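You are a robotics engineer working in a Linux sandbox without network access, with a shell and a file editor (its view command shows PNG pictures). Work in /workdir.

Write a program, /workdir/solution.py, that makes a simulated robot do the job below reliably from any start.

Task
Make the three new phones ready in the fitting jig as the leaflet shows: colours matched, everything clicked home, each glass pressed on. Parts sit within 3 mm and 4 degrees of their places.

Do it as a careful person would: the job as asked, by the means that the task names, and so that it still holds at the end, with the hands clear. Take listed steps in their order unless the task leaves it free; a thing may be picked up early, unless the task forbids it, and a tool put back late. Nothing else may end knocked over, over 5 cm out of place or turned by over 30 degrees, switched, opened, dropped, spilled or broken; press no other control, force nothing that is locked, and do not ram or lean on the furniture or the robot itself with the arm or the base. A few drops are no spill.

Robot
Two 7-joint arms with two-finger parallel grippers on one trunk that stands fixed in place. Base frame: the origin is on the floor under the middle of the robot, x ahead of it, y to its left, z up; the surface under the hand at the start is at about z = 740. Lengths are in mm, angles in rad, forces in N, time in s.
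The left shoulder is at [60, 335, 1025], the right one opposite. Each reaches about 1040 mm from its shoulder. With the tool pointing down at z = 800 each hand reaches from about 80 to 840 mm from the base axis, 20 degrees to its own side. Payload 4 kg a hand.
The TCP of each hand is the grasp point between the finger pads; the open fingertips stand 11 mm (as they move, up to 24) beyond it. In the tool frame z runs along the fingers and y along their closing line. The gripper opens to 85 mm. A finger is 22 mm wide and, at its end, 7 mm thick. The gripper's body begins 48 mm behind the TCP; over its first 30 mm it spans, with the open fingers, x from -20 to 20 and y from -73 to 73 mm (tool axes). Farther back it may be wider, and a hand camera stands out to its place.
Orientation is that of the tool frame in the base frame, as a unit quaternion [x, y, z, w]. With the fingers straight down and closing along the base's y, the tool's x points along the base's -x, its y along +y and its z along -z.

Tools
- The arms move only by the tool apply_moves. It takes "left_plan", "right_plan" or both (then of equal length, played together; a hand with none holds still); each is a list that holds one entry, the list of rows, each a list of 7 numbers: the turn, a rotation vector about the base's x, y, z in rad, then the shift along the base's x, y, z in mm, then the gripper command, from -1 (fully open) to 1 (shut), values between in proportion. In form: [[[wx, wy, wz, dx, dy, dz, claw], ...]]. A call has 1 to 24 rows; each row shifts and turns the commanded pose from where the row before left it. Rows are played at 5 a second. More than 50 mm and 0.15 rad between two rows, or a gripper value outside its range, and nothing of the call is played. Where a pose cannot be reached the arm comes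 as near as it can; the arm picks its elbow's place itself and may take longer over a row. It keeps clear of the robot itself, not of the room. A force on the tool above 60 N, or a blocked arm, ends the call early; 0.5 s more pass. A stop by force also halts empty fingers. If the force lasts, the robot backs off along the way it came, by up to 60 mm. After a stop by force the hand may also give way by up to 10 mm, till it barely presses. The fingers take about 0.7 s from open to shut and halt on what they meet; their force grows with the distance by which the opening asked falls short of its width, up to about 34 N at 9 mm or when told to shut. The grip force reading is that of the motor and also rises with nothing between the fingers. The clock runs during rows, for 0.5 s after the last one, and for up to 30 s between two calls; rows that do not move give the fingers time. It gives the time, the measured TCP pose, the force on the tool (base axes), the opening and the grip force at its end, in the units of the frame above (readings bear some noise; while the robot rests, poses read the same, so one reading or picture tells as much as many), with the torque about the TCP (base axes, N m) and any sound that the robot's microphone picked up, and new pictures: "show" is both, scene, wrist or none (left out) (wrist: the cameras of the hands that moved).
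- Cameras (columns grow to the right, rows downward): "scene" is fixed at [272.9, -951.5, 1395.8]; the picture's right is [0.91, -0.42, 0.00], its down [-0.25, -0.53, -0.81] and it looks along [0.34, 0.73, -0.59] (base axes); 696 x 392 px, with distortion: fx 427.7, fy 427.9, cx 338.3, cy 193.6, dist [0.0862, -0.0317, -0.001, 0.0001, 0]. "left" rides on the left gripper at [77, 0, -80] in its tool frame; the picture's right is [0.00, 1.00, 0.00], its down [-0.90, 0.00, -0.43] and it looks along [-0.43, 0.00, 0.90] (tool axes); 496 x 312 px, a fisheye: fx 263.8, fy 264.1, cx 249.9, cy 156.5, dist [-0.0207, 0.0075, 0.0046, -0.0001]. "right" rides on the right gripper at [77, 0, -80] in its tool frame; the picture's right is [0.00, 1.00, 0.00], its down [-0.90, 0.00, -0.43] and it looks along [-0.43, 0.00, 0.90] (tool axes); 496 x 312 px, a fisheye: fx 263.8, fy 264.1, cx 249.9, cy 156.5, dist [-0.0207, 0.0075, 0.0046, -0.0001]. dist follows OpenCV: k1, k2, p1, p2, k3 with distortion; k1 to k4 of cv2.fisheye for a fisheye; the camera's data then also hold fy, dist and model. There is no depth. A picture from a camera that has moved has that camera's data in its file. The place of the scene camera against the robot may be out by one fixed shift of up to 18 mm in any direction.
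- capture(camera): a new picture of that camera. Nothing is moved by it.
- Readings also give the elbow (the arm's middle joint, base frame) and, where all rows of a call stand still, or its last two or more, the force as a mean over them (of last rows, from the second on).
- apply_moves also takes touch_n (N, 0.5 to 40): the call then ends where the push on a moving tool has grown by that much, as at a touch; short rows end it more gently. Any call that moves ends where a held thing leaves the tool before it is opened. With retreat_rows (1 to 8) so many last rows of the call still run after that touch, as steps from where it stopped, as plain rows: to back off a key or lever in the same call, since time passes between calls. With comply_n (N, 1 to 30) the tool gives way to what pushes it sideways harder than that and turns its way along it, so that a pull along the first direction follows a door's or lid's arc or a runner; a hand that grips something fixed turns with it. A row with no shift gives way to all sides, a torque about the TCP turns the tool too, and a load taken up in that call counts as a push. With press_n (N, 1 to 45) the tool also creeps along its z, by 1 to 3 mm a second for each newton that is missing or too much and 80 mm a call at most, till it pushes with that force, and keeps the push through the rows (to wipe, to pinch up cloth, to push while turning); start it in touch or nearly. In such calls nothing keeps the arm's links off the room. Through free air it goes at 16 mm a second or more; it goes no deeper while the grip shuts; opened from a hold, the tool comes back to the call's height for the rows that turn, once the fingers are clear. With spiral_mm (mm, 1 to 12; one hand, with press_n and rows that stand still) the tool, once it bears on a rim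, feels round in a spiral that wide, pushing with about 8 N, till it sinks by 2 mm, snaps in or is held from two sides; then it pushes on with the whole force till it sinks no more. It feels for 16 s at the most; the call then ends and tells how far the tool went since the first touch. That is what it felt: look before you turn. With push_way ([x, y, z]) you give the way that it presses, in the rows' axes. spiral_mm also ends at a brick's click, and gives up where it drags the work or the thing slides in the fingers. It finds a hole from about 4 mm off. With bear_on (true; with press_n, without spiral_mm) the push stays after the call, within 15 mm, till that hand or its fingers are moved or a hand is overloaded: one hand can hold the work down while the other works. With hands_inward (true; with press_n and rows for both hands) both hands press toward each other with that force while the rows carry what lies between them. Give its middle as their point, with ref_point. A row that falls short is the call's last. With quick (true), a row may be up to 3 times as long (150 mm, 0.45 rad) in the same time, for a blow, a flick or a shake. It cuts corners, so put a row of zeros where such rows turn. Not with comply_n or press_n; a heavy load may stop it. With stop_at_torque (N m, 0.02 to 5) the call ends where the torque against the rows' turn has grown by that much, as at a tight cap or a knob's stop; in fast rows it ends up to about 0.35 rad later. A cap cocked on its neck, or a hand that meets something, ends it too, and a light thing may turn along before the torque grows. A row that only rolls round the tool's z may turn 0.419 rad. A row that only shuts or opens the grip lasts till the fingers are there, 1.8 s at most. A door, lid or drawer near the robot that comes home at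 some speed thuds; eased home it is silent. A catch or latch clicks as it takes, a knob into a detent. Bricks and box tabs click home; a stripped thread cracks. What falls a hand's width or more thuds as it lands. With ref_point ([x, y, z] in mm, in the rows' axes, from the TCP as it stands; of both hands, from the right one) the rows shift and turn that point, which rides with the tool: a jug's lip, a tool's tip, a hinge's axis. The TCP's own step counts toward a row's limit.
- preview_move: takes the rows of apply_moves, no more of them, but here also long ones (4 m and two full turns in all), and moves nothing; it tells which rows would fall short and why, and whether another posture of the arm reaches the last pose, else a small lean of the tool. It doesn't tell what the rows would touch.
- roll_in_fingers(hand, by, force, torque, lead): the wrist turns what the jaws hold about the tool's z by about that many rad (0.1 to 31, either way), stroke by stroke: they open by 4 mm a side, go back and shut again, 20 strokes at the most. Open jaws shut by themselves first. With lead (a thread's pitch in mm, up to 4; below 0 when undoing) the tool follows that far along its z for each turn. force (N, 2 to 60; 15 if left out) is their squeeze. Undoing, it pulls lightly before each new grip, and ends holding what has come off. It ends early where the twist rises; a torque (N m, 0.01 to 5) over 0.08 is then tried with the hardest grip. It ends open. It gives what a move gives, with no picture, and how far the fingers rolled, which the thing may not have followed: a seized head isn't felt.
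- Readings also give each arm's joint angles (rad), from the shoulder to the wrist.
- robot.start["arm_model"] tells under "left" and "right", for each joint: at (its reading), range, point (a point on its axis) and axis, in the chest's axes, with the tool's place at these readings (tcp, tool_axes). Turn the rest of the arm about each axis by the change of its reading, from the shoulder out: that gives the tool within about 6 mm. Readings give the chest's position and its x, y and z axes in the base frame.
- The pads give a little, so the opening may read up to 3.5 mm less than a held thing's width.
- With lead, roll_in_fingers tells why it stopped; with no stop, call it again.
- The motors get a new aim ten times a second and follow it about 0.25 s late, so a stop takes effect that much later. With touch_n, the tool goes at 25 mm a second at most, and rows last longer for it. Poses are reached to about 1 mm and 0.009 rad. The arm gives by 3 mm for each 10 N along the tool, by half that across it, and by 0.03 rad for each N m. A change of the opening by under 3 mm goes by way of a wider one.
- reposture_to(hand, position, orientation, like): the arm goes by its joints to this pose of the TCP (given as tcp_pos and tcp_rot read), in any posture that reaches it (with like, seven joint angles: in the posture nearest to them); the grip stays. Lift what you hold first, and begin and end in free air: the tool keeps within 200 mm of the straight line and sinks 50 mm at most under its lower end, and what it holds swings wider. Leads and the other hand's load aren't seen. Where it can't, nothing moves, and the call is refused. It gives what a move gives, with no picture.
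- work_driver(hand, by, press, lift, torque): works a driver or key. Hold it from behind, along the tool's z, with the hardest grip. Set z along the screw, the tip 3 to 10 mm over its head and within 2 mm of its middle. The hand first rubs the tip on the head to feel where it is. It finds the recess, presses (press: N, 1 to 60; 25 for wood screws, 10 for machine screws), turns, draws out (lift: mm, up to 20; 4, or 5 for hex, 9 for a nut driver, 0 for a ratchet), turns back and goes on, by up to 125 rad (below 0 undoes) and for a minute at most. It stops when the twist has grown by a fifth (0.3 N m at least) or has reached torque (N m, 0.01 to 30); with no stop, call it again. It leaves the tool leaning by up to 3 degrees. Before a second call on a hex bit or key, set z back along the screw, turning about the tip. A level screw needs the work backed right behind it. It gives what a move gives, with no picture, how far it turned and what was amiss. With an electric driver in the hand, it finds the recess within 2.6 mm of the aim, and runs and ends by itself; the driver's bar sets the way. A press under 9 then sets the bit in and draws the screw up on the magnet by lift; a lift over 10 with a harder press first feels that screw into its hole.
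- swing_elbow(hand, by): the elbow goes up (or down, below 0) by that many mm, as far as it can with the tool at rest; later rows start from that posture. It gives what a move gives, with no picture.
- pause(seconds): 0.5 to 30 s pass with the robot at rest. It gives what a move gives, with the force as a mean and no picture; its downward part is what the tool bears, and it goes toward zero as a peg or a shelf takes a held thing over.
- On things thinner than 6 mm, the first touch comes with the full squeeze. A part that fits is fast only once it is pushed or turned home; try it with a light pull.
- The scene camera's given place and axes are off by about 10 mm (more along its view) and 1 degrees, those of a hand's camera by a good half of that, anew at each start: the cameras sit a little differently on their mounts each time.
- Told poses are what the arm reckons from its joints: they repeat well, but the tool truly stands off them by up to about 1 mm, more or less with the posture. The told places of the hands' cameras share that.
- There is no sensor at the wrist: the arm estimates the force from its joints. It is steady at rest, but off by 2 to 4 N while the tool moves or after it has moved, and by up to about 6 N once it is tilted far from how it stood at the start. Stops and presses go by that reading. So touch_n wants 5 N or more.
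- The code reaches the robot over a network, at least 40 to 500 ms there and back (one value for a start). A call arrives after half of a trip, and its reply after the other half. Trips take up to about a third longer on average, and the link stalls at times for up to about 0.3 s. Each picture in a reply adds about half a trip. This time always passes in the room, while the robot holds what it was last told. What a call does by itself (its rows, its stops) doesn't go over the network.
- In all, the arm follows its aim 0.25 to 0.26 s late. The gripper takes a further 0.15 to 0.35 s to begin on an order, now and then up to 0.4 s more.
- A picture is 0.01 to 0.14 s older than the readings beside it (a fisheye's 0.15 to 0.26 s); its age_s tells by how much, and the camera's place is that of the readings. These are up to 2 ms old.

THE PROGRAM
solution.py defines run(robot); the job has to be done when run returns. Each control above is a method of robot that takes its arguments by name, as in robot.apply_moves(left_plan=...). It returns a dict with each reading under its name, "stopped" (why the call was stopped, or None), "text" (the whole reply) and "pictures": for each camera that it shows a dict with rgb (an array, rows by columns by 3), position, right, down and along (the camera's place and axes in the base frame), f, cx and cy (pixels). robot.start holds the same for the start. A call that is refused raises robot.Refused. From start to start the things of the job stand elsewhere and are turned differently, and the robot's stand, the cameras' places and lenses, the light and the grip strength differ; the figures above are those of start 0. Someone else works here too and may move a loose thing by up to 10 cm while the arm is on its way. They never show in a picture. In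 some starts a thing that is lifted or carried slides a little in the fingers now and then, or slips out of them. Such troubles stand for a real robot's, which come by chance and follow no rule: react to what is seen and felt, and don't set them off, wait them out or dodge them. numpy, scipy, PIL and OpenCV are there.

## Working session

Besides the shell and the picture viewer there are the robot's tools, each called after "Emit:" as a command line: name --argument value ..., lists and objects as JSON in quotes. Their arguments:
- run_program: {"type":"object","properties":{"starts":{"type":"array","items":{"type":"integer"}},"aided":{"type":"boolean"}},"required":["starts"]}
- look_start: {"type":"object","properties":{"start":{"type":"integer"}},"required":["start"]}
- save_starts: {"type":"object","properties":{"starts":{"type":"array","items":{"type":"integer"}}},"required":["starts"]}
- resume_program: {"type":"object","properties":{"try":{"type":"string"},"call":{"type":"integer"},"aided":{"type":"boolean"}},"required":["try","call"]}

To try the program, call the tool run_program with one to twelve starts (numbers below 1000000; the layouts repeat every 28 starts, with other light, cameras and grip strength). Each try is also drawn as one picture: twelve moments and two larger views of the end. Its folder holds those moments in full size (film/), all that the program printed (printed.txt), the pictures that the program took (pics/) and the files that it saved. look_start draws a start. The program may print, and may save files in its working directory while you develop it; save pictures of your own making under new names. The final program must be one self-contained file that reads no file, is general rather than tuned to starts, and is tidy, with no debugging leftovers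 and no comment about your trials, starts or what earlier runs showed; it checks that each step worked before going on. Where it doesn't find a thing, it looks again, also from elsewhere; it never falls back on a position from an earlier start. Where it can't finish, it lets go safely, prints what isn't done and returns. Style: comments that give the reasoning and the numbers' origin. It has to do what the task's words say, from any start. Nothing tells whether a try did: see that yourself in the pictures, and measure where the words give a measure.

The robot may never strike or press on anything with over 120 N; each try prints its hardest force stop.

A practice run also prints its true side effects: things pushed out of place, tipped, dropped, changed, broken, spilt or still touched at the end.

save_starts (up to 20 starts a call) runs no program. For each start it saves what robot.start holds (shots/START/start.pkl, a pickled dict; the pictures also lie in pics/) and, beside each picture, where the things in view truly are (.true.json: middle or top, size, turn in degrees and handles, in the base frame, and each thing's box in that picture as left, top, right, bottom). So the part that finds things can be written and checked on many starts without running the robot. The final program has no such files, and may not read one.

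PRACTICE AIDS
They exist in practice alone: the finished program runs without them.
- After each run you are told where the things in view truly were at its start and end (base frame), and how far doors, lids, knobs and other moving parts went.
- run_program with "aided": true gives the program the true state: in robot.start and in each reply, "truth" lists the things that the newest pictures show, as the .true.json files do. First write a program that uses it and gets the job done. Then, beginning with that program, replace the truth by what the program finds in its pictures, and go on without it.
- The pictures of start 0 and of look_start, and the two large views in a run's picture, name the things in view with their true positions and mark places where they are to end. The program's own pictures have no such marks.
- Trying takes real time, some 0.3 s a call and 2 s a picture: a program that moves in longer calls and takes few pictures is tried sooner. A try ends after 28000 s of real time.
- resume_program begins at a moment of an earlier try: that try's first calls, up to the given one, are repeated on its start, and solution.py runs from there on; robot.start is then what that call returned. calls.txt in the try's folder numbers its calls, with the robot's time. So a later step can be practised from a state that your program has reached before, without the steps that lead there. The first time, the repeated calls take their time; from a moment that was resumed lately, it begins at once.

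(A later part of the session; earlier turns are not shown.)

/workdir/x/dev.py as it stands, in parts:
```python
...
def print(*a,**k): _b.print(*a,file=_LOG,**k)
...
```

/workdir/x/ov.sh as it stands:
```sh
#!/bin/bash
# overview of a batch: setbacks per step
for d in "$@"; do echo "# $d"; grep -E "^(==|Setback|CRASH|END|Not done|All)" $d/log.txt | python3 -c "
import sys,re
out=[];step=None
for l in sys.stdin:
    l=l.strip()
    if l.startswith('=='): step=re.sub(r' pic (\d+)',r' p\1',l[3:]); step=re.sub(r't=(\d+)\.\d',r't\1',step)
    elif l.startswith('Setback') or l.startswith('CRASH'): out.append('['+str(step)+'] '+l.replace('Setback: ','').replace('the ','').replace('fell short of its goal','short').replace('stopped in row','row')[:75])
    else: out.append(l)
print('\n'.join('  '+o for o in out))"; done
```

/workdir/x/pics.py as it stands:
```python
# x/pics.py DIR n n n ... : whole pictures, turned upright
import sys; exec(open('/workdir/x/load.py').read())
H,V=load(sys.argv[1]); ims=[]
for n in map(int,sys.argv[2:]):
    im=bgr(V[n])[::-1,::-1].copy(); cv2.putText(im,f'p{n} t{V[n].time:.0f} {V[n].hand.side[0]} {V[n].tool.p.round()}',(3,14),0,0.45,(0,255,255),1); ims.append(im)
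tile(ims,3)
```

```bash
cd /workdir; cat src/f_buttons.py; ls runs/021_start57 | head -20; cat x/tr.py
```

```text
# ---------------------------------------------------------------- the strap buttons
# A button is a cylinder, 14 wide and 14 high, on a pin 6 long; its strap, a loop of 4 mm
# cord, leaves it 10 under the top. Its frame lies in the cylinder's middle, with z toward
# the top and x toward the strap.

BUTTON_RADIUS, BUTTON_HALF, PIN, PIN_RADIUS = 7.0, 7.0, 6.0, 2.3
BEARINGS = 12                          # directions that edges are sorted into


def edge_maps(view):
    """For each direction, how clearly an edge across it runs through each pixel (0 to 1).

    Any change of colour or shade counts, as a button may lie in a case of its own colour.
    """
    log = cv2.GaussianBlur(np.log(view.rgb), (0, 0), 0.7)
    du, dv = (cv2.Sobel(log, -1, *order, ksize=3) / 8 for order in ((1, 0), (0, 1)))
    angles = np.arange(BEARINGS) * np.pi / BEARINGS
    across = np.array([np.linalg.norm(np.cos(a) * du + np.sin(a) * dv, axis=2) for a in angles], np.float32)
    strongest = across.max(0)
    grain = 2.5 * np.median(strongest[view.clear > 0]) + 0.01
    scale = cv2.dilate(strongest, np.ones((3, 3))) + grain
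    return np.maximum(across - 0.7 * np.roll(across, BEARINGS // 2, 0), 0) / scale


def hides(button, eye, points):
    """Whether a button's cylinder lies between the points and the eye; with -eye, behind them."""
    way = unit(eye - points)[..., None, :] * np.arange(1.0, 30, 1.5)[:, None]
    x, y, z = np.moveaxis(button.local(points[..., None, :] + way), -1, 0)
    return ((np.hypot(x, y) < BUTTON_RADIUS) & (abs(z) < BUTTON_HALF)).any(-1)


class ButtonView:
    """Scores guesses of a button's pose against one picture."""

    def __init__(self, view, colour):
        # Glare can wash a button's top out and shift its hue toward that of the light.
        saturation, hue = view.chroma
        washed = (ramp(view.rgb.max(2), 0.9, 1.1) * ramp(saturation, 0.08, 0.16)
                  * ramp(abs(wrap(hue - HUES[colour][0])), 0.9, 0.7))
        self.view, self.colour = view, np.maximum(view.feature(colour), washed)
        self.edges = np.concatenate(edge_maps(view))    # stacked, so that one look-up serves all
        self.depth = cv2.distanceTransform((cv2.blur(self.colour, (3, 3)) > 0.3).astype(np.uint8), cv2.DIST_L2, 3)

    def lens(self, centres):
        """Pixels of the centres, pixels per mm round them, and unit vectors to the camera."""
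        uv = self.view.project(centres[:, None] + np.vstack([np.zeros(3), np.eye(3)]))
        return uv[:, 0], uv[:, 1:] - uv[:, :1], unit(self.view.camera.p - centres)

    def edge_at(self, uv, tangent):
        bearing = np.round((np.arctan2(tangent[..., 1], tangent[..., 0]) / np.pi + 0.5) * BEARINGS) % BEARINGS
        rows = len(self.colour)
        return sample(self.edges, np.stack([uv[..., 0], uv[..., 1].clip(0, rows - 1) + rows * bearing], -1))

    def blob(self, centres):
        """Whether the picture shows each centre, and how well it is ringed by edges; -1 where
        the colour doesn't fill a disc round it, as on a bare cord."""
        uv, slopes, _ = self.lens(centres)
        scale = np.linalg.norm(slopes, axis=(1, 2)) / np.sqrt(2)
        angles = np.arange(16) * np.pi / 8
        ring = np.stack([np.cos(angles), np.sin(angles)], 1)
        ringed = np.max([self.edge_at(uv[:, None] + radius * scale[:, None, None] * ring, ring[:, ::-1] * [-1, 1])
                         for radius in (7.0, 8.0, 9.0, 10.0)], 0).mean(1)
        return sample(self.view.clear, uv) > 0.99, np.where(sample(self.depth, uv) > 3.2 * scale, ringed, -1)

    def score(self, centres, axes):
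        """How much of each cylinder's outline and rim is seen, less what speaks against it."""
        uv, slopes, to_eye = self.lens(centres)
        facing = (axes * to_eye).sum(1, keepdims=True)
        near = axes * np.where(facing < 0, -1, 1)       # toward the end whose face is seen
        side = unit(np.cross(near, to_eye) + 1e-6)
        front = np.cross(side, near)
        a, s, f = (np.einsum("ni,nij->nj", vector, slopes)[:, None] for vector in (near, side, front))
        uv = uv[:, None]

        def rim(angles, end, radius=BUTTON_RADIUS):
            cos, sin = np.cos(angles)[:, None], np.sin(angles)[:, None]
            return uv + end * a + radius * (cos * f + sin * s), cos * s - sin * f

        steps = np.linspace(-5, 5, 5)[:, None]
        parts = [rim((np.arange(20) + 0.5) * np.pi / 10, BUTTON_HALF),
                 rim((np.arange(10) - 4.5) * np.pi / 10, -BUTTON_HALF),
                 *((uv + steps * a + way * BUTTON_RADIUS * s, a + 0 * steps) for way in (1, -1))]
        points, tangents = (np.concatenate(column, 1) for column in zip(*parts))
        # Each point counts by the length of edge that it stands for.
        lengths = np.linalg.norm(tangents, axis=2) * np.r_[[BUTTON_RADIUS * np.pi / 10] * 30, [2.5] * 10]
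        weights = lengths * (sample(self.view.clear, points) > 0.99)
        outline = (self.edge_at(points, tangents) * weights).sum(1) / np.maximum(weights.sum(1), 0.7 * lengths.sum(1))
        ring = np.arange(8) * np.pi / 4
        inside = np.concatenate([rim(ring, end, 5.0)[0] for end in (5.5, -5.5)], 1)
        foreign = ((1 - sample(self.colour, inside)) * sample(self.view.clear, inside)).mean(1)
        outside = np.concatenate([rim(ring[:5] - np.pi / 2 + (end > 0) * np.pi, end, 9.5)[0] for end in (8.5, -8.5)], 1)
        apart = ((1 - sample(self.colour, outside)) * sample(self.view.clear, outside)).mean(1)
        return outline - 0.5 * foreign + 0.12 * apart

    def pin(self, button):
        """How much speaks for a pin at the foot of that pose, or, below 0, against it.

        The pin is bare metal, light or dark by turns; it has an outline, and lacks the colour.
        """
        axis, eye = button.R[:, 2], self.view.camera.p
        side = PIN_RADIUS * unit(np.cross(axis, eye - button.p))
        stem = button.p - (BUTTON_HALF + np.linspace(1, PIN - 0.5, 6))[:, None] * axis
        uv = self.view.project(np.array([stem, stem + side, stem - side, stem + axis]))
        shown = ~hides(button, eye, stem) * sample(self.view.clear, uv[0])
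        outline = np.mean([self.edge_at(edge, uv[3] - uv[0]) for edge in uv[1:3]], 0)
        before_face = hides(button, 2 * button.p - eye, stem)
        return np.mean(shown * (outline - 0.25 + before_face * (0.5 - sample(self.colour, uv[0]))))


def axes_to_try():
    """Directions about 17 degrees apart, from upright to level."""
    return np.array([np.cos(tilt) * Z + np.sin(tilt) * heading(2 * np.pi * k / count)
                     for tilt, count in zip(np.linspace(0, np.pi / 2, 6), (1, 6, 12, 17, 20, 21))
                     for k in range(count)])


def polish_button(scorers, centre, axis):
    """Climb to the best score in ever smaller steps. Gives score, centre and axis."""
    moves = np.array(list(product((0, -1, 1), repeat=5)), float)
    for step in (1.0, 1.0, 0.6, 0.6, 0.35, 0.35, 0.2):
        first = unit(np.cross(axis, X + 0.3 * Y + 0.1 * Z))
        centres = centre + step * moves[:, :3]
        axes = unit(axis + 0.13 * step * moves[:, 3:] @ np.array([first, np.cross(axis, first)]))
        scores = np.mean([scorer.score(centres, axes) for scorer in scorers], 0)
        scores -= 0.05 * np.maximum(TABLE + BUTTON_RADIUS - 1 - centres[:, 2], 0)    # not into the table
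        centre, axis = centres[scores.argmax()], axes[scores.argmax()]
    return scores.max(), centre, axis


def button_frame(scorers, centre, axis):
    """Tell the top from the pin's end, and find the side on which the strap leaves."""
    ring = np.array([heading(a) for a in np.arange(24) * np.pi / 12])

    def reading(axis):
        frame = Pose(centre, turn(swing(Z, axis)))
        # A cord must show in all pictures; in some, the button itself stands in for it.
        root = frame.place([radius * ring - 3 * Z for radius in (9.0, 10.5, 12.0)])
        pixels = [scorer.view.project(root) for scorer in scorers]
        cord = np.min([np.maximum(sample(scorer.colour, uv), 1 - sample(scorer.view.clear, uv))
                       for scorer, uv in zip(scorers, pixels)], 0).mean(0)
        hidden = np.min([hides(frame, scorer.view.camera.p, root) for scorer in scorers], 0).mean(0)
        cord = np.convolve(np.tile(cord * (1 - 0.7 * hidden), 3), np.hanning(5) / 2, "same")[24:48]
        strap = frame.R @ ring[cord.argmax()]
        pin = np.mean([scorer.pin(frame) for scorer in scorers]) + 0.05 * axis[2]
        return Pose(centre, np.column_stack([strap, np.cross(axis, strap), axis])), pin + 0.15 * cord.max()

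    return likeliest([reading(axis), reading(-axis)])[0]


def find_button(views, colour, near, reach, avoid=()):
    """The pose of the button of that colour within `reach` of a point, and its score.

    It is not looked for at the points in `avoid`, such as a case's eyelet, which looks alike.
    """
    scorers = [ButtonView(view, colour) for view in views]
    level = level_grid([*near[:2], 0], reach, reach, 1.5).reshape(-1, 3)
    centres = np.concatenate([level + z * Z for z in np.arange(TABLE + 7, TABLE + 42, 2.0)])
    for point in avoid:
        centres = centres[np.linalg.norm(centres - point, axis=1) > 9]
    # Cheap tests first: the colour in every picture, then edges all round.
    pixels = [view.project(centres) for view in views]
    seen = np.array([sample(view.clear, uv) > 0.99 for view, uv in zip(views, pixels)])
    coloured = np.array([sample(scorer.colour, uv) > 0.3 for scorer, uv in zip(scorers, pixels)])
    centres = centres[(coloured | ~seen).all(0) & (seen.sum(0) >= 2)]
    if len(centres) == 0:
        return None, 0.0
    seen, ringed = map(np.array, zip(*(scorer.blob(centres) for scorer in scorers)))
    centres = centres[np.argsort(-(ringed * seen).sum(0))[:500]]
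    axes = axes_to_try()
    pairs = np.repeat(centres, len(axes), 0), np.tile(axes, (len(centres), 1))
    scores = np.mean([scorer.score(*pairs) for scorer in scorers], 0)
    tries = []
    for _ in range(6):
        best = scores.argmax()
        tries.append(polish_button(scorers, pairs[0][best], pairs[1][best]))
        alike = (np.linalg.norm(pairs[0] - pairs[0][best], axis=1) < 5) & (abs(pairs[1] @ pairs[1][best]) > 0.85)
        scores[alike] = -9
    score, centre, axis = max(tries, key=lambda found: found[0])
    return button_frame(scorers, centre, axis), score


calls.txt
film
film.png
log.txt
p000.pkl
p001.pkl
p002.pkl
p003.pkl
p004.pkl
p005.pkl
p006.pkl
p007.pkl
p008.pkl
p009.pkl
p010.pkl
p011.pkl
p012.pkl
p013.pkl
p014.pkl
p015.pkl
import pickle,sys,glob,numpy as np
d,a,b=sys.argv[1],int(sys.argv[2]),int(sys.argv[3]); c=np.array(eval(sys.argv[4])); r=float(sys.argv[5]) if len(sys.argv)>5 else 45
for n in range(a,b+1):
    x=pickle.load(open(f'{d}/p{n:03d}.pkl','rb'))
    print(n,x['by'][2] if len(x['by'])>2 else '',x['reading']['time'],' | '.join(f"{t['name'].split()[-1]} {[int(v) for v in t['centre']]} y{t['yaw']:.0f} t{t['tilt']} z{t.get('foot_top_z')}" for t in x['truth'] or [] if np.linalg.norm(np.array(t['centre'][:2])-c)<r))
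```

```bash
cd /workdir; sed -n 1,140p runs/021_start57/log.txt | cut -c1-220 | grep -v "stops so far"; cat runs/021_start57/printed.txt | tail -30 | cut -c1-400
```

```text
== park blue t=91.2 pic 24
   p24 button score 0.61 near [721.  -96.5] [721.5 -98.1 750.4] y-152.1 t57.5| true-est [ 0.   1.  -1.7] yaw 243 tilt 53
   plan right pick 9 put 59 goal [745.6 -65.6 757.9] y-164.9 t8.0
   took w13.7
      >> r t 170.1 [730.  -64.1 782.3] ['TOUCH']
      >> r t 177.0 [732.4 -65.  783.2] ['TOUCH']
      >> r t 185.3 [728.5 -63.9 777.6] ['TOUCH']
   hole at [-1.9  0.9  2.2]
   release [743.7 -64.7 760.1] y-165.1 t7.8 F [0.9, 1.6, 3.1] w13.7 joints 0
   p28 button score 0.64 near [743.7 -64.7] [744.7 -66.4 757. ] y-105.0 t3.9| true-est [-0.9  1.5 -0. ] yaw 257 tilt 0
   plan right pick 11 put 7 goal [744.1 -65.6 757. ] y-15.0 t0.0
   took w14.1
      >> r t 238.9 [743.1 -67.4 781.3] ['TOUCH']
   hole at [0.7 0.3 0.3]
   release [744.8 -65.3 757.3] y-15.0 t0.2 F [-1.0, -0.1, 2.4] w14.1 joints 0
   p32 button score 0.69 near [744.8 -65.3] [744.2 -66.3 757.2] y-15.1 t3.7| true-est [-0.4  1.3 -0.2] yaw -8 tilt 0
== park pink t=259.3 pic 35
   p35 button score 0.64 near [ 791.5 -188. ] [ 785.6 -192.3  753.4] y60.6 t11.3| true-est [-1.2  1.2 -0.5] yaw 44 tilt 7
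   plan right pick 18 put 14 goal [744.1  19.4 757. ] y0.0 t0.0
   took w14.5
      >> r t 301.1 [740.3  16.1 781.2] ['TOUCH']
   hole at [0.1 0.3 0.7]
   release [744.2  19.7 757.7] y0.5 t0.1 F [-0.4, -0.1, 3.6] w14.5 joints 0
   p39 button score 0.63 near [744.2  19.7] [744.1  18.8 758.2] y-30.4 t10.2| true-est [-0.6  1.2 -0.2] yaw 8 tilt 6
== park green t=315.9 pic 42
   p42 button score 0.66 near [515.5  44.5] [510.1  43.5 753. ] y-30.2 t6.5| true-est [-0.4 -0.5 -0. ] yaw -39 tilt 10
   plan right pick 9 put 7 goal [ 744.1 -150.6  757. ] y0.0 t0.0
   took w14.5
      >> r t 365.4 [ 741.9 -149.2  786.2] ['TOUCH']
      >> r t 372.4 [ 744.5 -150.2  786.3] ['TOUCH']
   hole at [-1.4  2.   0.2]
   release [ 742.6 -148.5  757.2] y-0.1 t0.3 F [-0.3, -0.2, 4.6] w14.5 joints 0
   p46 button score 0.63 near [ 742.6 -148.5] [ 743.1 -149.8  756.9] y-30.1 t4.4| true-est [-1.3  0.8  0. ] yaw -17 tilt 0
== pink case -> pink t=398.4 pic 49
   p49 find True pink case [598.4 134.7 740. ] y4.0 t0.0 | true-est [-1.8  0.8 -0.5] yaw 4 tilt 0
   took left w61.5 pitch 0 tool yaw 4 pink case [596.5 135.6 740. ] y4.2 t0.0 | true-est [ 0.1 -0.2 -0.5] yaw 4 tilt 0
   p51 in hand [ 0.2 -0.3  0.8] [-0.1  0.4  2. ] | true-est [-0.6  0.3 -0.5] yaw 0 tilt 0
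      >> l t 433.8 [649.1  35.1 771.5] ['TOUCH']
   touch err [ 0.4 -0.3  0.6] rot [ 3.9 -3.6 -0.7] F [0.4, 0.3, 2.3]
      press 8.0 {} moved [-0.4  0.1  0.1] F [2.8, -2.0, 6.0]
   release [622.   34.9 752.6] y0.1 t0.3 F [2.8, -2.0, 6.0] w61.5 joints 0
   p52 misfit 0.5 goal [621.9  35.1 752. ] y0.2 t0.0 pink case [621.5  35.  752. ] y0.1 t0.0 | true-est [ 0.  -0.  -0.5] yaw 0 tilt 0
== blue case -> blue t=439.3 pic 53
   p53 find True blue case [550.8 357.1 740. ] y-12.5 t0.0 | true-est [-0.1 -0.5 -0.5] yaw -13 tilt 0
   took left w61.5 pitch 0 tool yaw 347 blue case [551.5 356.8 740. ] y-12.5 t0.0 | true-est [-0.8 -0.1 -0.5] yaw -13 tilt 0
   p55 in hand [-0.3 -0.1  0. ] [-0.  0.  5.] | true-est [-0.9 -0.5  0.4] yaw 0 tilt 0
      >> l t 486.4 [595.4 -64.8 771.6] ['TOUCH']
   touch err [-0.1 -0.1 -0.1] rot [-2.   0.   6.2] F [-0.2, -0.1, 1.7]
      press 8.0 {} moved [-0.7  0.3 -0.1] F [1.2, -0.2, 5.2]
   release [621.4 -64.6 751.9] y0.5 t0.2 F [1.2, -0.2, 5.2] w61.5 joints 0
   p56 misfit 0.7 goal [622.2 -64.9 752. ] y0.2 t0.0 blue case [623.  -64.4 752. ] y0.1 t0.0 | true-est [-2.5 -0.6 -0.5] yaw 0 tilt 0
== green case -> green t=493.6 pic 57
   p57 find True green case [560.9 232.2 740. ] y9.1 t0.0 | true-est [-0.3 -0.4 -0.5] yaw 9 tilt 0
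   took left w61.9 pitch 8 tool yaw 10 green case [561.2 232.7 740. ] y9.2 t0.0 | true-est [-0.6 -0.9 -0.5] yaw 9 tilt 0
   p59 in hand [ 0.1 -0.3 -0. ] [ 0.   0.1 -4.2] | true-est [-1.4 -0.8 -0.1] yaw -1 tilt 1
      >> l t 520.8 [ 592.5 -164.5  772.7] ['TOUCH']
   touch err [-0.4  0.3 -0.4] rot [ 1.3 -4.1  3.1] F [-0.3, -0.3, 1.7]
      press 8.0 {} moved [ 0.   0.1 -0.1] F [0.6, -0.5, 4.7]
   release [ 622.2 -164.4  751.7] y0.3 t0.4 F [0.6, -0.5, 4.7] w61.9 joints 0
   p60 misfit 3.8 goal [ 622.5 -164.9  752. ] y0.2 t0.0 green case [ 624.4 -164.   750.3] y0.3 t2.2 | true-est [-3.  -1.   1.5] yaw 0 tilt 0
== phone -> pink t=528.0 pic 61
   p61 find True phone [760.5 147.9 751. ] y-0.8 t0.0 | true-est [-0.5  0.1 -0.1] yaw -1 tilt 0
   took left w57.1 pitch 4 tool yaw -1 phone [760.8 147.6 751. ] y-0.9 t0.0 | true-est [-0.8  0.4 -0.1] yaw -1 tilt 0
   p63 in hand [-0.4  0.2 -0. ] [-0.   0.1  4.6] | true-est [-0.3 -0.2 -0.6] yaw 0 tilt 0
      >> l t 555.0 [621.4  34.9 776.6] ['TOUCH']
   touch err [0.4 0.1 1.6] rot [-1.9 -3.9 -2.2] F [0.0, 0.3, 1.5]
      >> l t 556.9 [620.8  35.3 775. ] ['heard: snap']
      press 22.0 {} moved [-0.8  0.5 -1.5] F [1.4, -1.7, 7.4]
   release [621.7  35.6 753.6] y0.1 t0.5 F [1.4, -1.7, 7.4] w56.7 joints 1
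   p64 misfit 0.1 goal [621.9  35.1 753.5] y0.2 t0.0 phone [621.8  35.1 753.5] y0.2 t0.0 | true-est [-0.8 -0.1  0.3] yaw 0 tilt 0
== phone -> blue t=562.2 pic 65
   p65 find True phone [762.2 235.4 753.8] y0.6 t6.5 | true-est [-0.6 -0.4  1. ] yaw 0 tilt 6
Setback: the phone has moved.
== phone -> blue t=580.5 pic 67
   p67 find True phone [761.5 235.2 753.6] y0.2 t8.0 | true-est [-0.1 -0.2  1.3] yaw 0 tilt 6
Setback: the phone has moved.
== phone -> blue t=596.5 pic 69
   p69 find False phone [761.5 235.2 753.6] y0.2 t8.0 | true-est [-0.1 -0.2  1.3] yaw 0 tilt 6
   p70 find True phone [761.5 234.8 753.3] y0.4 t8.1 | true-est [-0.1  0.2  1.6] yaw 0 tilt 6
   took left w56.7 pitch 12 tool yaw 0 phone [762.  235.2 754.4] y0.4 t6.0 | true-est [-0.4 -0.2  0.4] yaw 0 tilt 6
   p72 in hand [0.5 0.1 0. ] [-0.  -0.   3.2] | true-est [-1.2 -0.6  0.6] yaw 0 tilt 0
      >> l t 633.6 [618.6 -65.  777.1] ['TOUCH']
   touch err [0.9 0.  1. ] rot [-0.  -0.3  0.4] F [0.4, -0.2, 0.8]
      >> l t 635.5 [617.1 -64.3 776. ] ['heard: snap']
      press 22.0 {} moved [-1.8  0.9 -1. ] F [1.1, -2.7, 8.0]
   release [621.4 -64.1 753.5] y0.3 t0.3 F [1.1, -2.7, 8.0] w56.7 joints 2
   p73 misfit 1.0 goal [622.2 -64.9 753.5] y0.2 t0.0 phone [621.4 -64.  753.5] y0.1 t0.0 | true-est [-0.4 -0.   0.3] yaw 0 tilt 0
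== phone -> green t=640.8 pic 74
   p74 find True phone [761.4 322.9 751. ] y0.1 t0.0 | true-est [ 0.6  0.1 -0.1] yaw 0 tilt 0
   took left w56.7 pitch 12 tool yaw 180 phone [761.4 322.8 751. ] y0.1 t0.0 | true-est [ 0.6  0.2 -0.1] yaw 0 tilt 0
   p76 in hand [ 1.1 -0.5  0. ] [ 0.   0.1 -0.7] | true-est [-1.7 -0.7 -0.3] yaw 0 tilt 1
      >> l t 672.8 [ 618.1 -164.8  777.5] ['TOUCH']
   touch err [ 0.8 -0.3  1.4] rot [ 2.   3.8 -3.3] F [-1.2, -0.5, 1.8]
      >> l t 674.7 [ 617.1 -163.8  776.2] ['heard: snap']
      press 22.0 {} moved [-0.9  1.  -1.3] F [2.0, -0.6, 9.7]
   release [ 622.4 -164.4  753.6] y0.0 t0.2 F [2.0, -0.6, 9.7] w56.7 joints 3
   p77 misfit 1.8 goal [ 622.5 -164.9  753.5] y0.2 t0.0 phone [ 622.8 -164.4  754.2] y-0.0 t1.0 | true-est [-1.8 -0.6 -0.4] yaw 0 tilt 0
== bumper -> pink t=680.0 pic 78
   p78 find True bumper [ 504.  -258.6  751. ] y-20.8 t0.0 | true-est [-1.   0.6  0.5] yaw -21 tilt 0
   took right w61.5 pitch 0 tool yaw -21 bumper [ 504.5 -258.6  751. ] y-20.8 t0.0 | true-est [-1.5  0.6  0.5] yaw -21 tilt 0
   p80 in hand [-0.1 -0.2  0. ] [ 0.   0.  -1.7] | true-est [-1.1  0.1 -0.3] yaw 0 tilt 0
      >> r t 715.0 [622.9  35.4 779.2] ['TOUCH']
   touch err [0.1 0.8 1.5] rot [ 4.   2.1 -5.4] F [0.1, -0.9, 2.2]
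      >> r t 716.9 [622.2  34.9 777.7] ['heard: snap']
      press 16.0 {} moved [-0.8 -0.6 -1.4] F [-0.6, 1.4, 7.8]
   release [622.1  34.7 759.1] y-0.4 t0.6 F [-0.6, 1.4, 7.8] w61.5 joints 4
   p81 misfit 0.7 goal [622.6  34.4 759. ] y-0.0 t0.0 bumper [622.1  34.2 759. ] y-0.5 t0.0 | true-est [-1.1  0.8  0.5] yaw 0 tilt 0
== bumper -> blue t=722.4 pic 82
   p82 find True bumper [ 472.3 -342.7  751. ] y-20.8 t0.0 | true-est [-1.3  0.7  0.5] yaw -21 tilt 0
   took right w61.5 pitch 0 tool yaw -21 bumper [ 472.9 -342.7  751. ] y-20.8 t0.0 | true-est [-1.9  0.7  0.5] yaw -21 tilt 0
      >> r t 742.5 [ 589.6 -117.   824.9] ['stopped in row 10 (right hand): the held thing left the tool; the commanded pose is now the measured one']
Setback: the right hand fell short of its goal (stopped in row 10 (right hand): the held thing left the tool; the commanded pose is now the measured one).
   release [ 589.5 -116.9  806.2] y-4.1 t0.5 F [-3.3, 2.1, 0.6] w55.2 joints 4
== bumper -> blue t=745.7 pic 84
   p84 find True bumper [ 573.6 -156.6  759.4] y-4.7 t11.9 | true-est [-0.4  1.1  0.1] yaw -5 tilt 9
   took right w61.9 pitch 4 tool yaw -6 bumper [ 573.7 -156.4  760.2] y-4.9 t8.7 | true-est [-0.5  1.1 -0.7] yaw -5 tilt 9
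   p86 in hand [ 0.  -0.8  0. ] [-0.   0.1  5.9] | true-est [-1.1  0.9 -0.3] yaw 0 tilt 1
      >> r t 775.0 [624.7 -65.4 779.2] ['heard: snap', 'TOUCH']
   touch err [ 0.8 -0.6  0.8] rot [3.8 0.1 2. ] F [-2.1, -0.6, 0.0]
   release [623.4 -66.1 759.8] y0.1 t0.2 F [-2.1, -0.6, 0.0] w61.9 joints 5
   p87 misfit 1.4 goal [622.6 -65.6 759. ] y-0.0 t0.0 bumper [624.  -65.1 759. ] y0.0 t0.0 | true-est [-1.   1.1  0.5] yaw 0 tilt 0
== bumper -> green t=778.2 pic 88
   p88 find True bumper [ 440.1 -426.7  751. ] y-20.7 t0.0 | true-est [-0.1  0.7  0.5] yaw -21 tilt 0
   took right w61.9 pitch 0 tool yaw -201 bumper [ 439.6 -426.5  751. ] y-20.7 t0.0 | true-est [0.4 0.5 0.5] yaw -21 tilt 0
   p90 in hand [ 1.  -0.9  1.2] [-0.2 -3.8  3.1] | true-est [-1.   1.1 -0.8] yaw 180 tilt 0
      >> r t 814.6 [ 621.8 -165.2  777.5] ['heard: snap', 'TOUCH']
   touch err [ 0.2 -0.5  1. ] rot [-0.2  0.2 -2.7] F [-2.4, -1.4, 1.6]
   release [ 622.7 -166.1  760. ] y-0.2 t0.0 F [-2.4, -1.4, 1.6] w61.9 joints 6
   p91 misfit 0.5 goal [ 622.6 -165.6  759. ] y-0.0 t0.0 bumper [ 622.8 -165.7  759. ] y-0.3 t0.0 | true-est [-0.8  0.7  0.5] yaw 180 tilt 0
== glass -> pink t=817.8 pic 92
   p92 find True glass [ 768.3 -279.4  748. ] y-4.0 t0.0 | true-est [-0.3  1.4 -0.5] yaw -4 tilt 0
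   took right w2.1 pitch 4 tool yaw -185 glass [ 768.1 -279.3  748. ] y-4.3 t0.0 | true-est [-0.1  1.3 -0.5] yaw -4 tilt 0
   p94 in hand [ 1.5 -0.7 -0. ] [-0.  -0.   4.5] | true-est [-1.   0.9 -0.7] yaw 180 tilt 0
      >> r t 855.1 [622.5  34.8 791.9] ['TOUCH']
   touch err [0.5 0.3 1.4] rot [-0.5  0.  -4.1] F [-1.2, -1.6, 2.6]
   release [622.3  34.1 763.2] y-0.5 t0.0 F [-1.2, -1.6, 2.6] w2.1 joints 6
   p95 misfit 0.7 goal [622.   34.2 761.8] y-0.4 t0.0 glass [622.1  33.9 761.8] y179.2 t0.0 | true-est [-1.1  1.1 -0.3] yaw 179 tilt 0
      press 25.0 {} moved [-0.6  0.5 -0.3] F [-2.5, -3.6, 11.8]
   pushed [622.6  34.4 762.5] joints 6
   p96 misfit 0.3 goal [622.1  34.7 761.8] y-0.5 t0.0 glass [622.4  34.7 761.8] y-0.2 t0.0 | true-est [-0.4  0.3 -0.3] yaw 179 tilt 0
```

View /workdir/runs/021_start57/film.png

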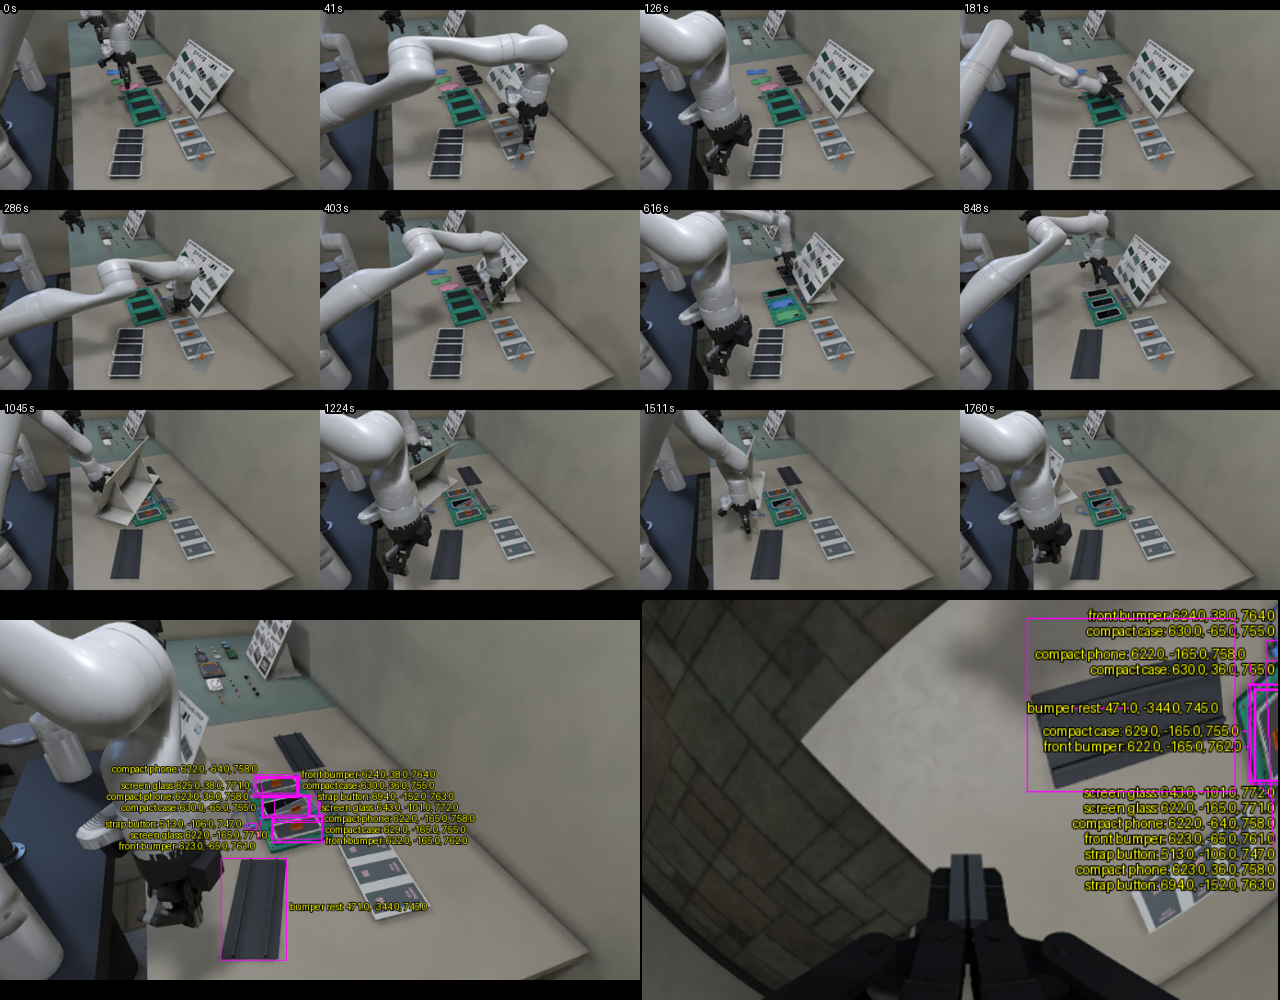

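```bash
cd /workdir; ls runs/021_start57/film; python3 -c "
import cv2,glob,numpy as np
F=sorted(glob.glob('runs/021_start57/film/*'))
ims=[cv2.resize(cv2.imread(f)[30:300,250:560],None,fx=1.6,fy=1.6,interpolation=cv2.INTER_CUBIC) for f in F[2:8]]
print(cv2.imread(F[0]).shape)
cv2.imwrite('v/m.png',np.vstack([np.hstack(ims[:3]),np.hstack(ims[3:])]))
"; grep -n "" runs/021_start57/calls.txt | sed -n 60,110p | cut -c1-150
```

```text
00_0s.png
01_41s.png
02_126s.png
03_181s.png
04_286s.png
05_403s.png
06_616s.png
07_848s.png
08_1045s.png
09_1224s.png
10_1511s.png
11_1760s.png
(400, 640, 3)
60:60 134.7 s capture
61:61 136.3 s apply_moves
62:62 136.8 s capture
63:63 142.8 s apply_moves
64:64 148.4 s apply_moves
65:65 150.5 s apply_moves
66:66 150.9 s capture
67:67 152.6 s apply_moves
68:68 155.1 s apply_moves
69:69 156.8 s apply_moves
70:70 158.1 s apply_moves
71:71 162.6 s apply_moves
72:72 164.5 s apply_moves
73:73 165.8 s apply_moves
74:74 167.1 s apply_moves
75:75 170.1 s apply_moves
76:76 171.4 s apply_moves
77:77 172.7 s apply_moves
78:78 173.9 s apply_moves
79:79 177.0 s apply_moves
80:80 178.3 s apply_moves
81:81 179.6 s apply_moves
82:82 180.9 s apply_moves
83:83 185.3 s apply_moves
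84:84 187.0 s apply_moves
85:85 188.7 s apply_moves
86:86 190.6 s apply_moves
87:87 196.4 s apply_moves
88:88 198.1 s apply_moves
89:89 198.5 s capture
90:90 200.6 s apply_moves
91:91 201.0 s capture
92:92 202.7 s apply_moves
93:93 203.1 s capture
94:94 208.1 s apply_moves
95:95 210.9 s apply_moves
96:96 211.3 s capture
97:97 213.0 s apply_moves
98:98 215.5 s apply_moves
99:99 217.2 s apply_moves
100:100 218.4 s apply_moves
101:101 224.2 s apply_moves
102:102 230.1 s apply_moves
103:103 232.0 s apply_moves
104:104 233.3 s apply_moves
105:105 234.6 s apply_moves
106:106 238.9 s apply_moves
107:107 240.4 s apply_moves
108:108 242.1 s apply_moves
109:109 244.0 s apply_moves
110:110 249.7 s apply_moves
```

View /workdir/v/m.png

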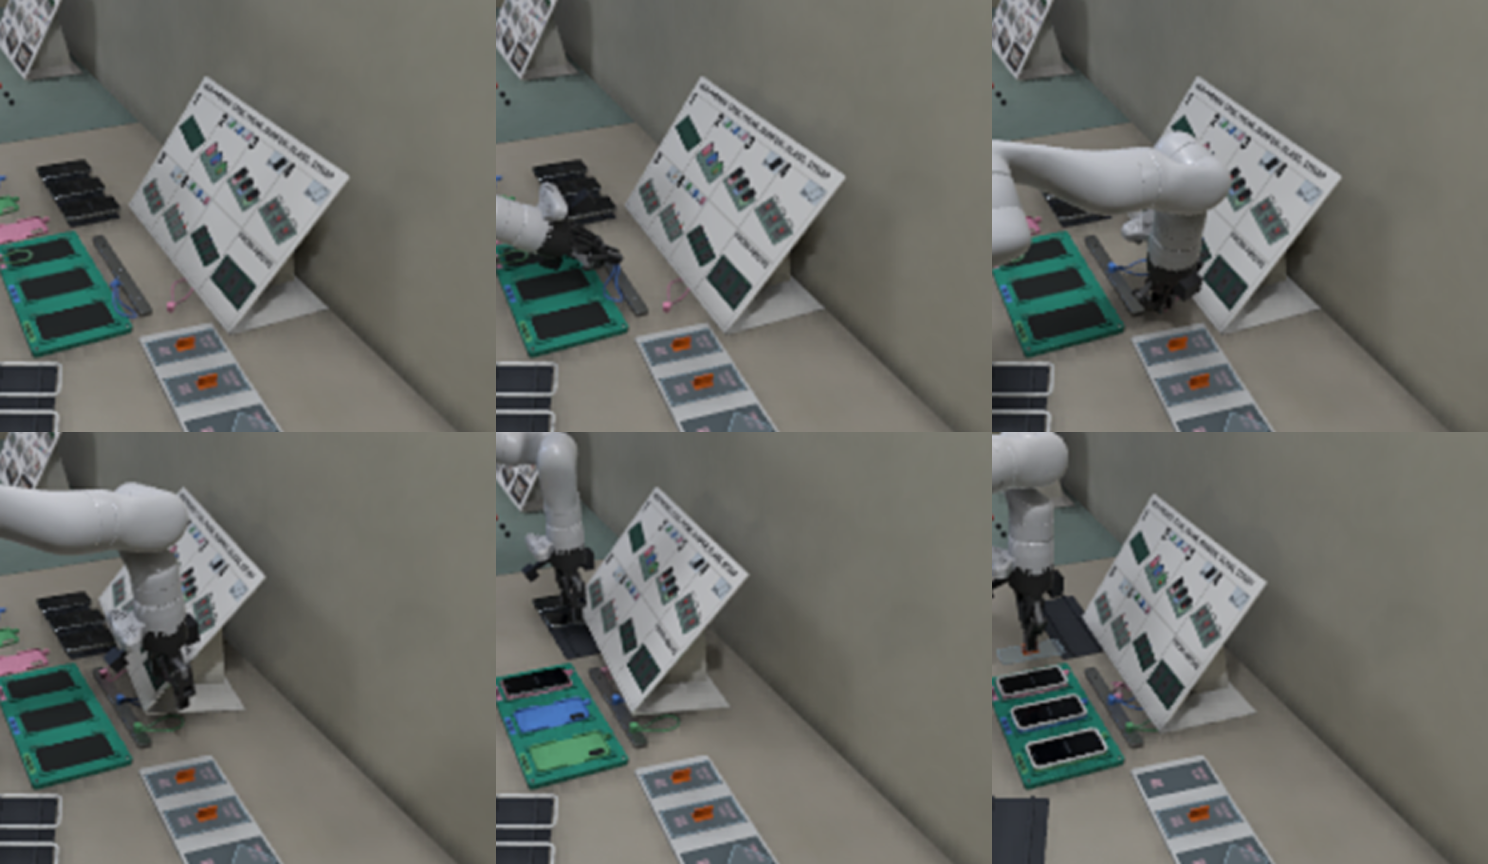

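```bash
cd /workdir; python3 x/pics.py runs/021_start57 32 34 35 37 38 39 40 41 45; grep -n "" runs/021_start57/calls.txt | sed -n 120,145p | cut -c1-150 | tr '\n' ';'
```

```text
120:120 268.7 s apply_moves;121:121 269.1 s capture;122:122 270.8 s apply_moves;123:123 271.2 s capture;124:124 276.2 s apply_moves;125:125 280.1 s apply_moves;126:126 280.5 s capture;127:127 282.1 s apply_moves;128:128 284.6 s apply_moves;129:129 286.1 s apply_moves;130:130 287.4 s apply_moves;131:131 292.2 s apply_moves;132:132 294.1 s apply_moves;133:133 295.4 s apply_moves;134:134 296.7 s apply_moves;135:135 301.1 s apply_moves;136:136 302.6 s apply_moves;137:137 304.3 s apply_moves;138:138 306.2 s apply_moves;139:139 311.3 s apply_moves;140:140 311.7 s capture;141:141 313.8 s apply_moves;142:142 314.1 s capture;143:143 315.9 s apply_moves;144:144 316.2 s capture;145:145 321.2 s apply_moves;
```

View /workdir/v/m.png

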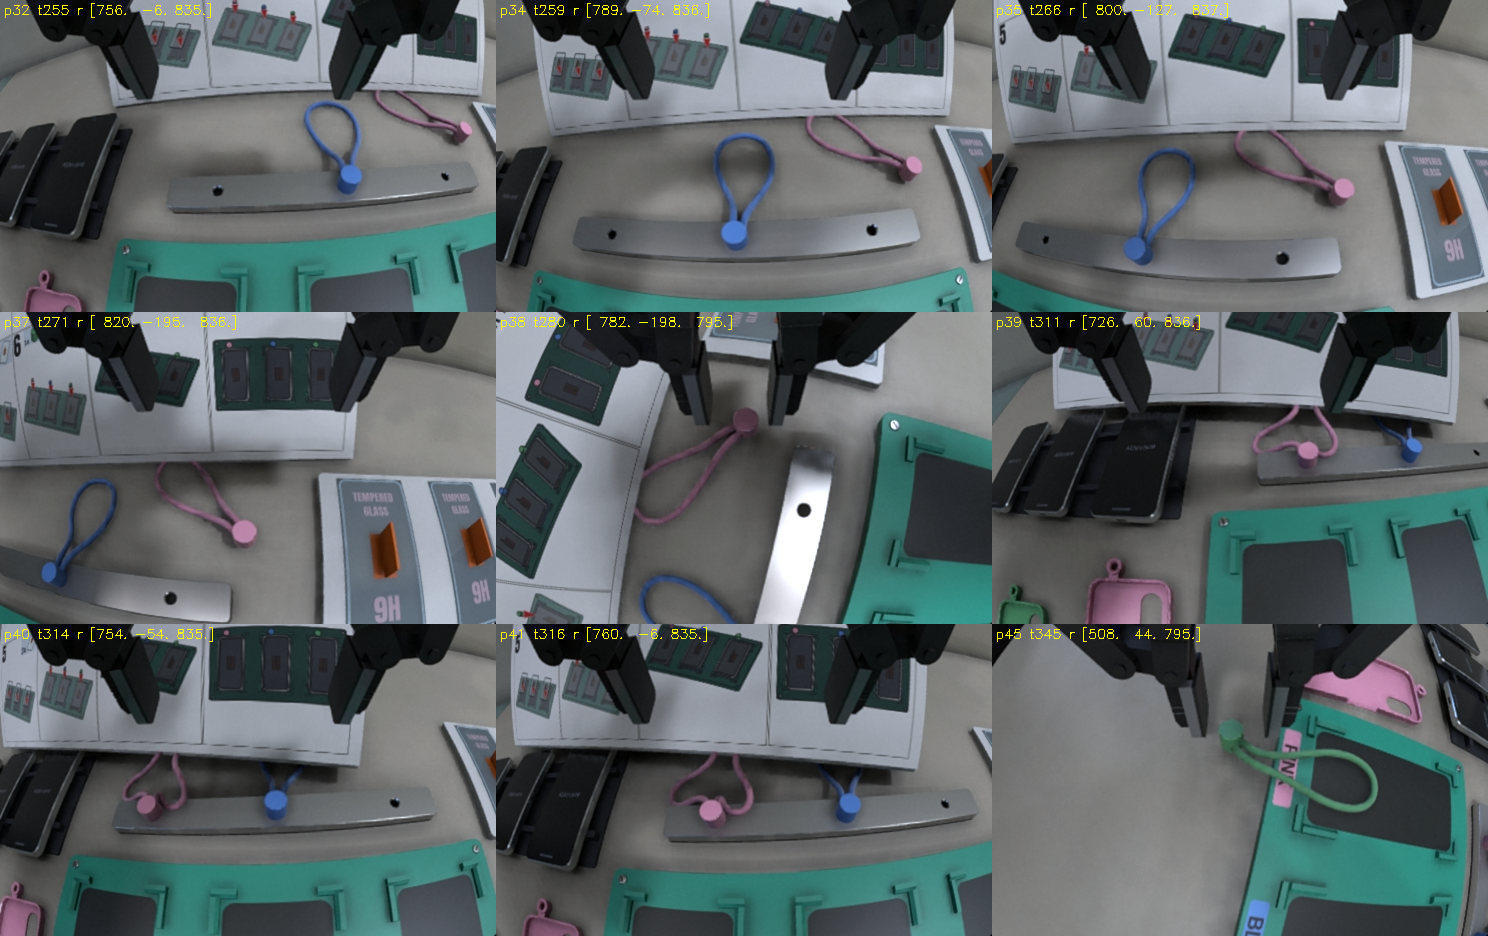

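```bash
cd /workdir; x/ov.sh runs/021_start75 runs/021_start73 runs/021_start61 | cut -c1-150
```

```text
# runs/021_start75
  [green case -> green t396 p56] green case does not lie right.
  [phone -> green t519 p72] left hand short (None).
  [phone -> green t519 p72] Setback while letting go: left hand short (None).
  [phone -> green t557 p75] right hand short (None).
  [phone -> green t592 p79] right hand short (None).
  [phone -> green t619 p83] phone did not click home.
  [phone -> green t657 p87] phone did not click home.
  [phone -> green t699 p91] phone did not click home.
  [phone -> green t741 p95] phone did not click home.
  [phone -> green t776 p99] phone did not click home.
  [bumper -> pink t818 p103] right hand short (row 8 (right hand): held thing left tool; commanded pose 
  [glass -> pink t907 p113] glass is not where it was.
  [glass -> pink t926 p116] glass does not lie inside its bumper.
  [glass -> pink t962 p120] glass does not lie inside its bumper.
  [glass -> blue t1032 p129] glass is not where it was.
  [pin blue t1195 p154] blue strap's button was not found.
  [pin blue t1266 p178] blue strap's button was not found.
  [pin blue t1334 p202] blue strap's button was not found.
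  [pin blue t1402 p226] blue strap's button was not found.
  [pin blue t1471 p250] blue strap's button was not found.
  [pin blue t1541 p274] blue strap's button was not found.
  Not done: the strap in the blue bay.
  Not done: the phone in the green bay.
  Not done: the bumper in the green bay.
  Not done: the glass in the green bay.
  END t 1698.4 pics 305 wall 3319 cpu 180
# runs/021_start73
  [park green t539 p55] fingers met something over green strap's button.
  [phone -> blue t933 p90] phone has moved.
  [phone -> blue t955 p92] fingers missed phone.
  [phone -> blue t993 p95] fingers missed phone.
  [phone -> blue t1021 p97] phone is not where it was.
  [phone -> green t1080 p104] phone has moved.
  [phone -> green t1169 p118] phone has moved.
  [phone -> green t1187 p120] phone has moved.
  [phone -> green t1216 p124] phone has moved.
  [phone -> green t1233 p126] phone has moved.
  [park blue t1651 p171] blue strap's button had to be set upright first.
  [park blue t1710 p178] blue strap's button had to be set upright first.
  [park blue t1769 p185] blue strap's button had to be set upright first.
  [park blue t1828 p192] blue strap's button had to be set upright first.
  [park blue t1886 p199] blue strap's button had to be set upright first.
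  [park blue t1946 p206] blue strap's button had to be set upright first.
  Not done: the strap in the blue bay.
  END t 2058.3 pics 217 wall 3545 cpu 254
# runs/021_start61
  [phone -> blue t613 p77] phone has moved.
  [glass -> blue t834 p104] fingers missed glass.
  All three phones are ready.
  END t 1133.4 pics 137 wall 2196 cpu 139
```

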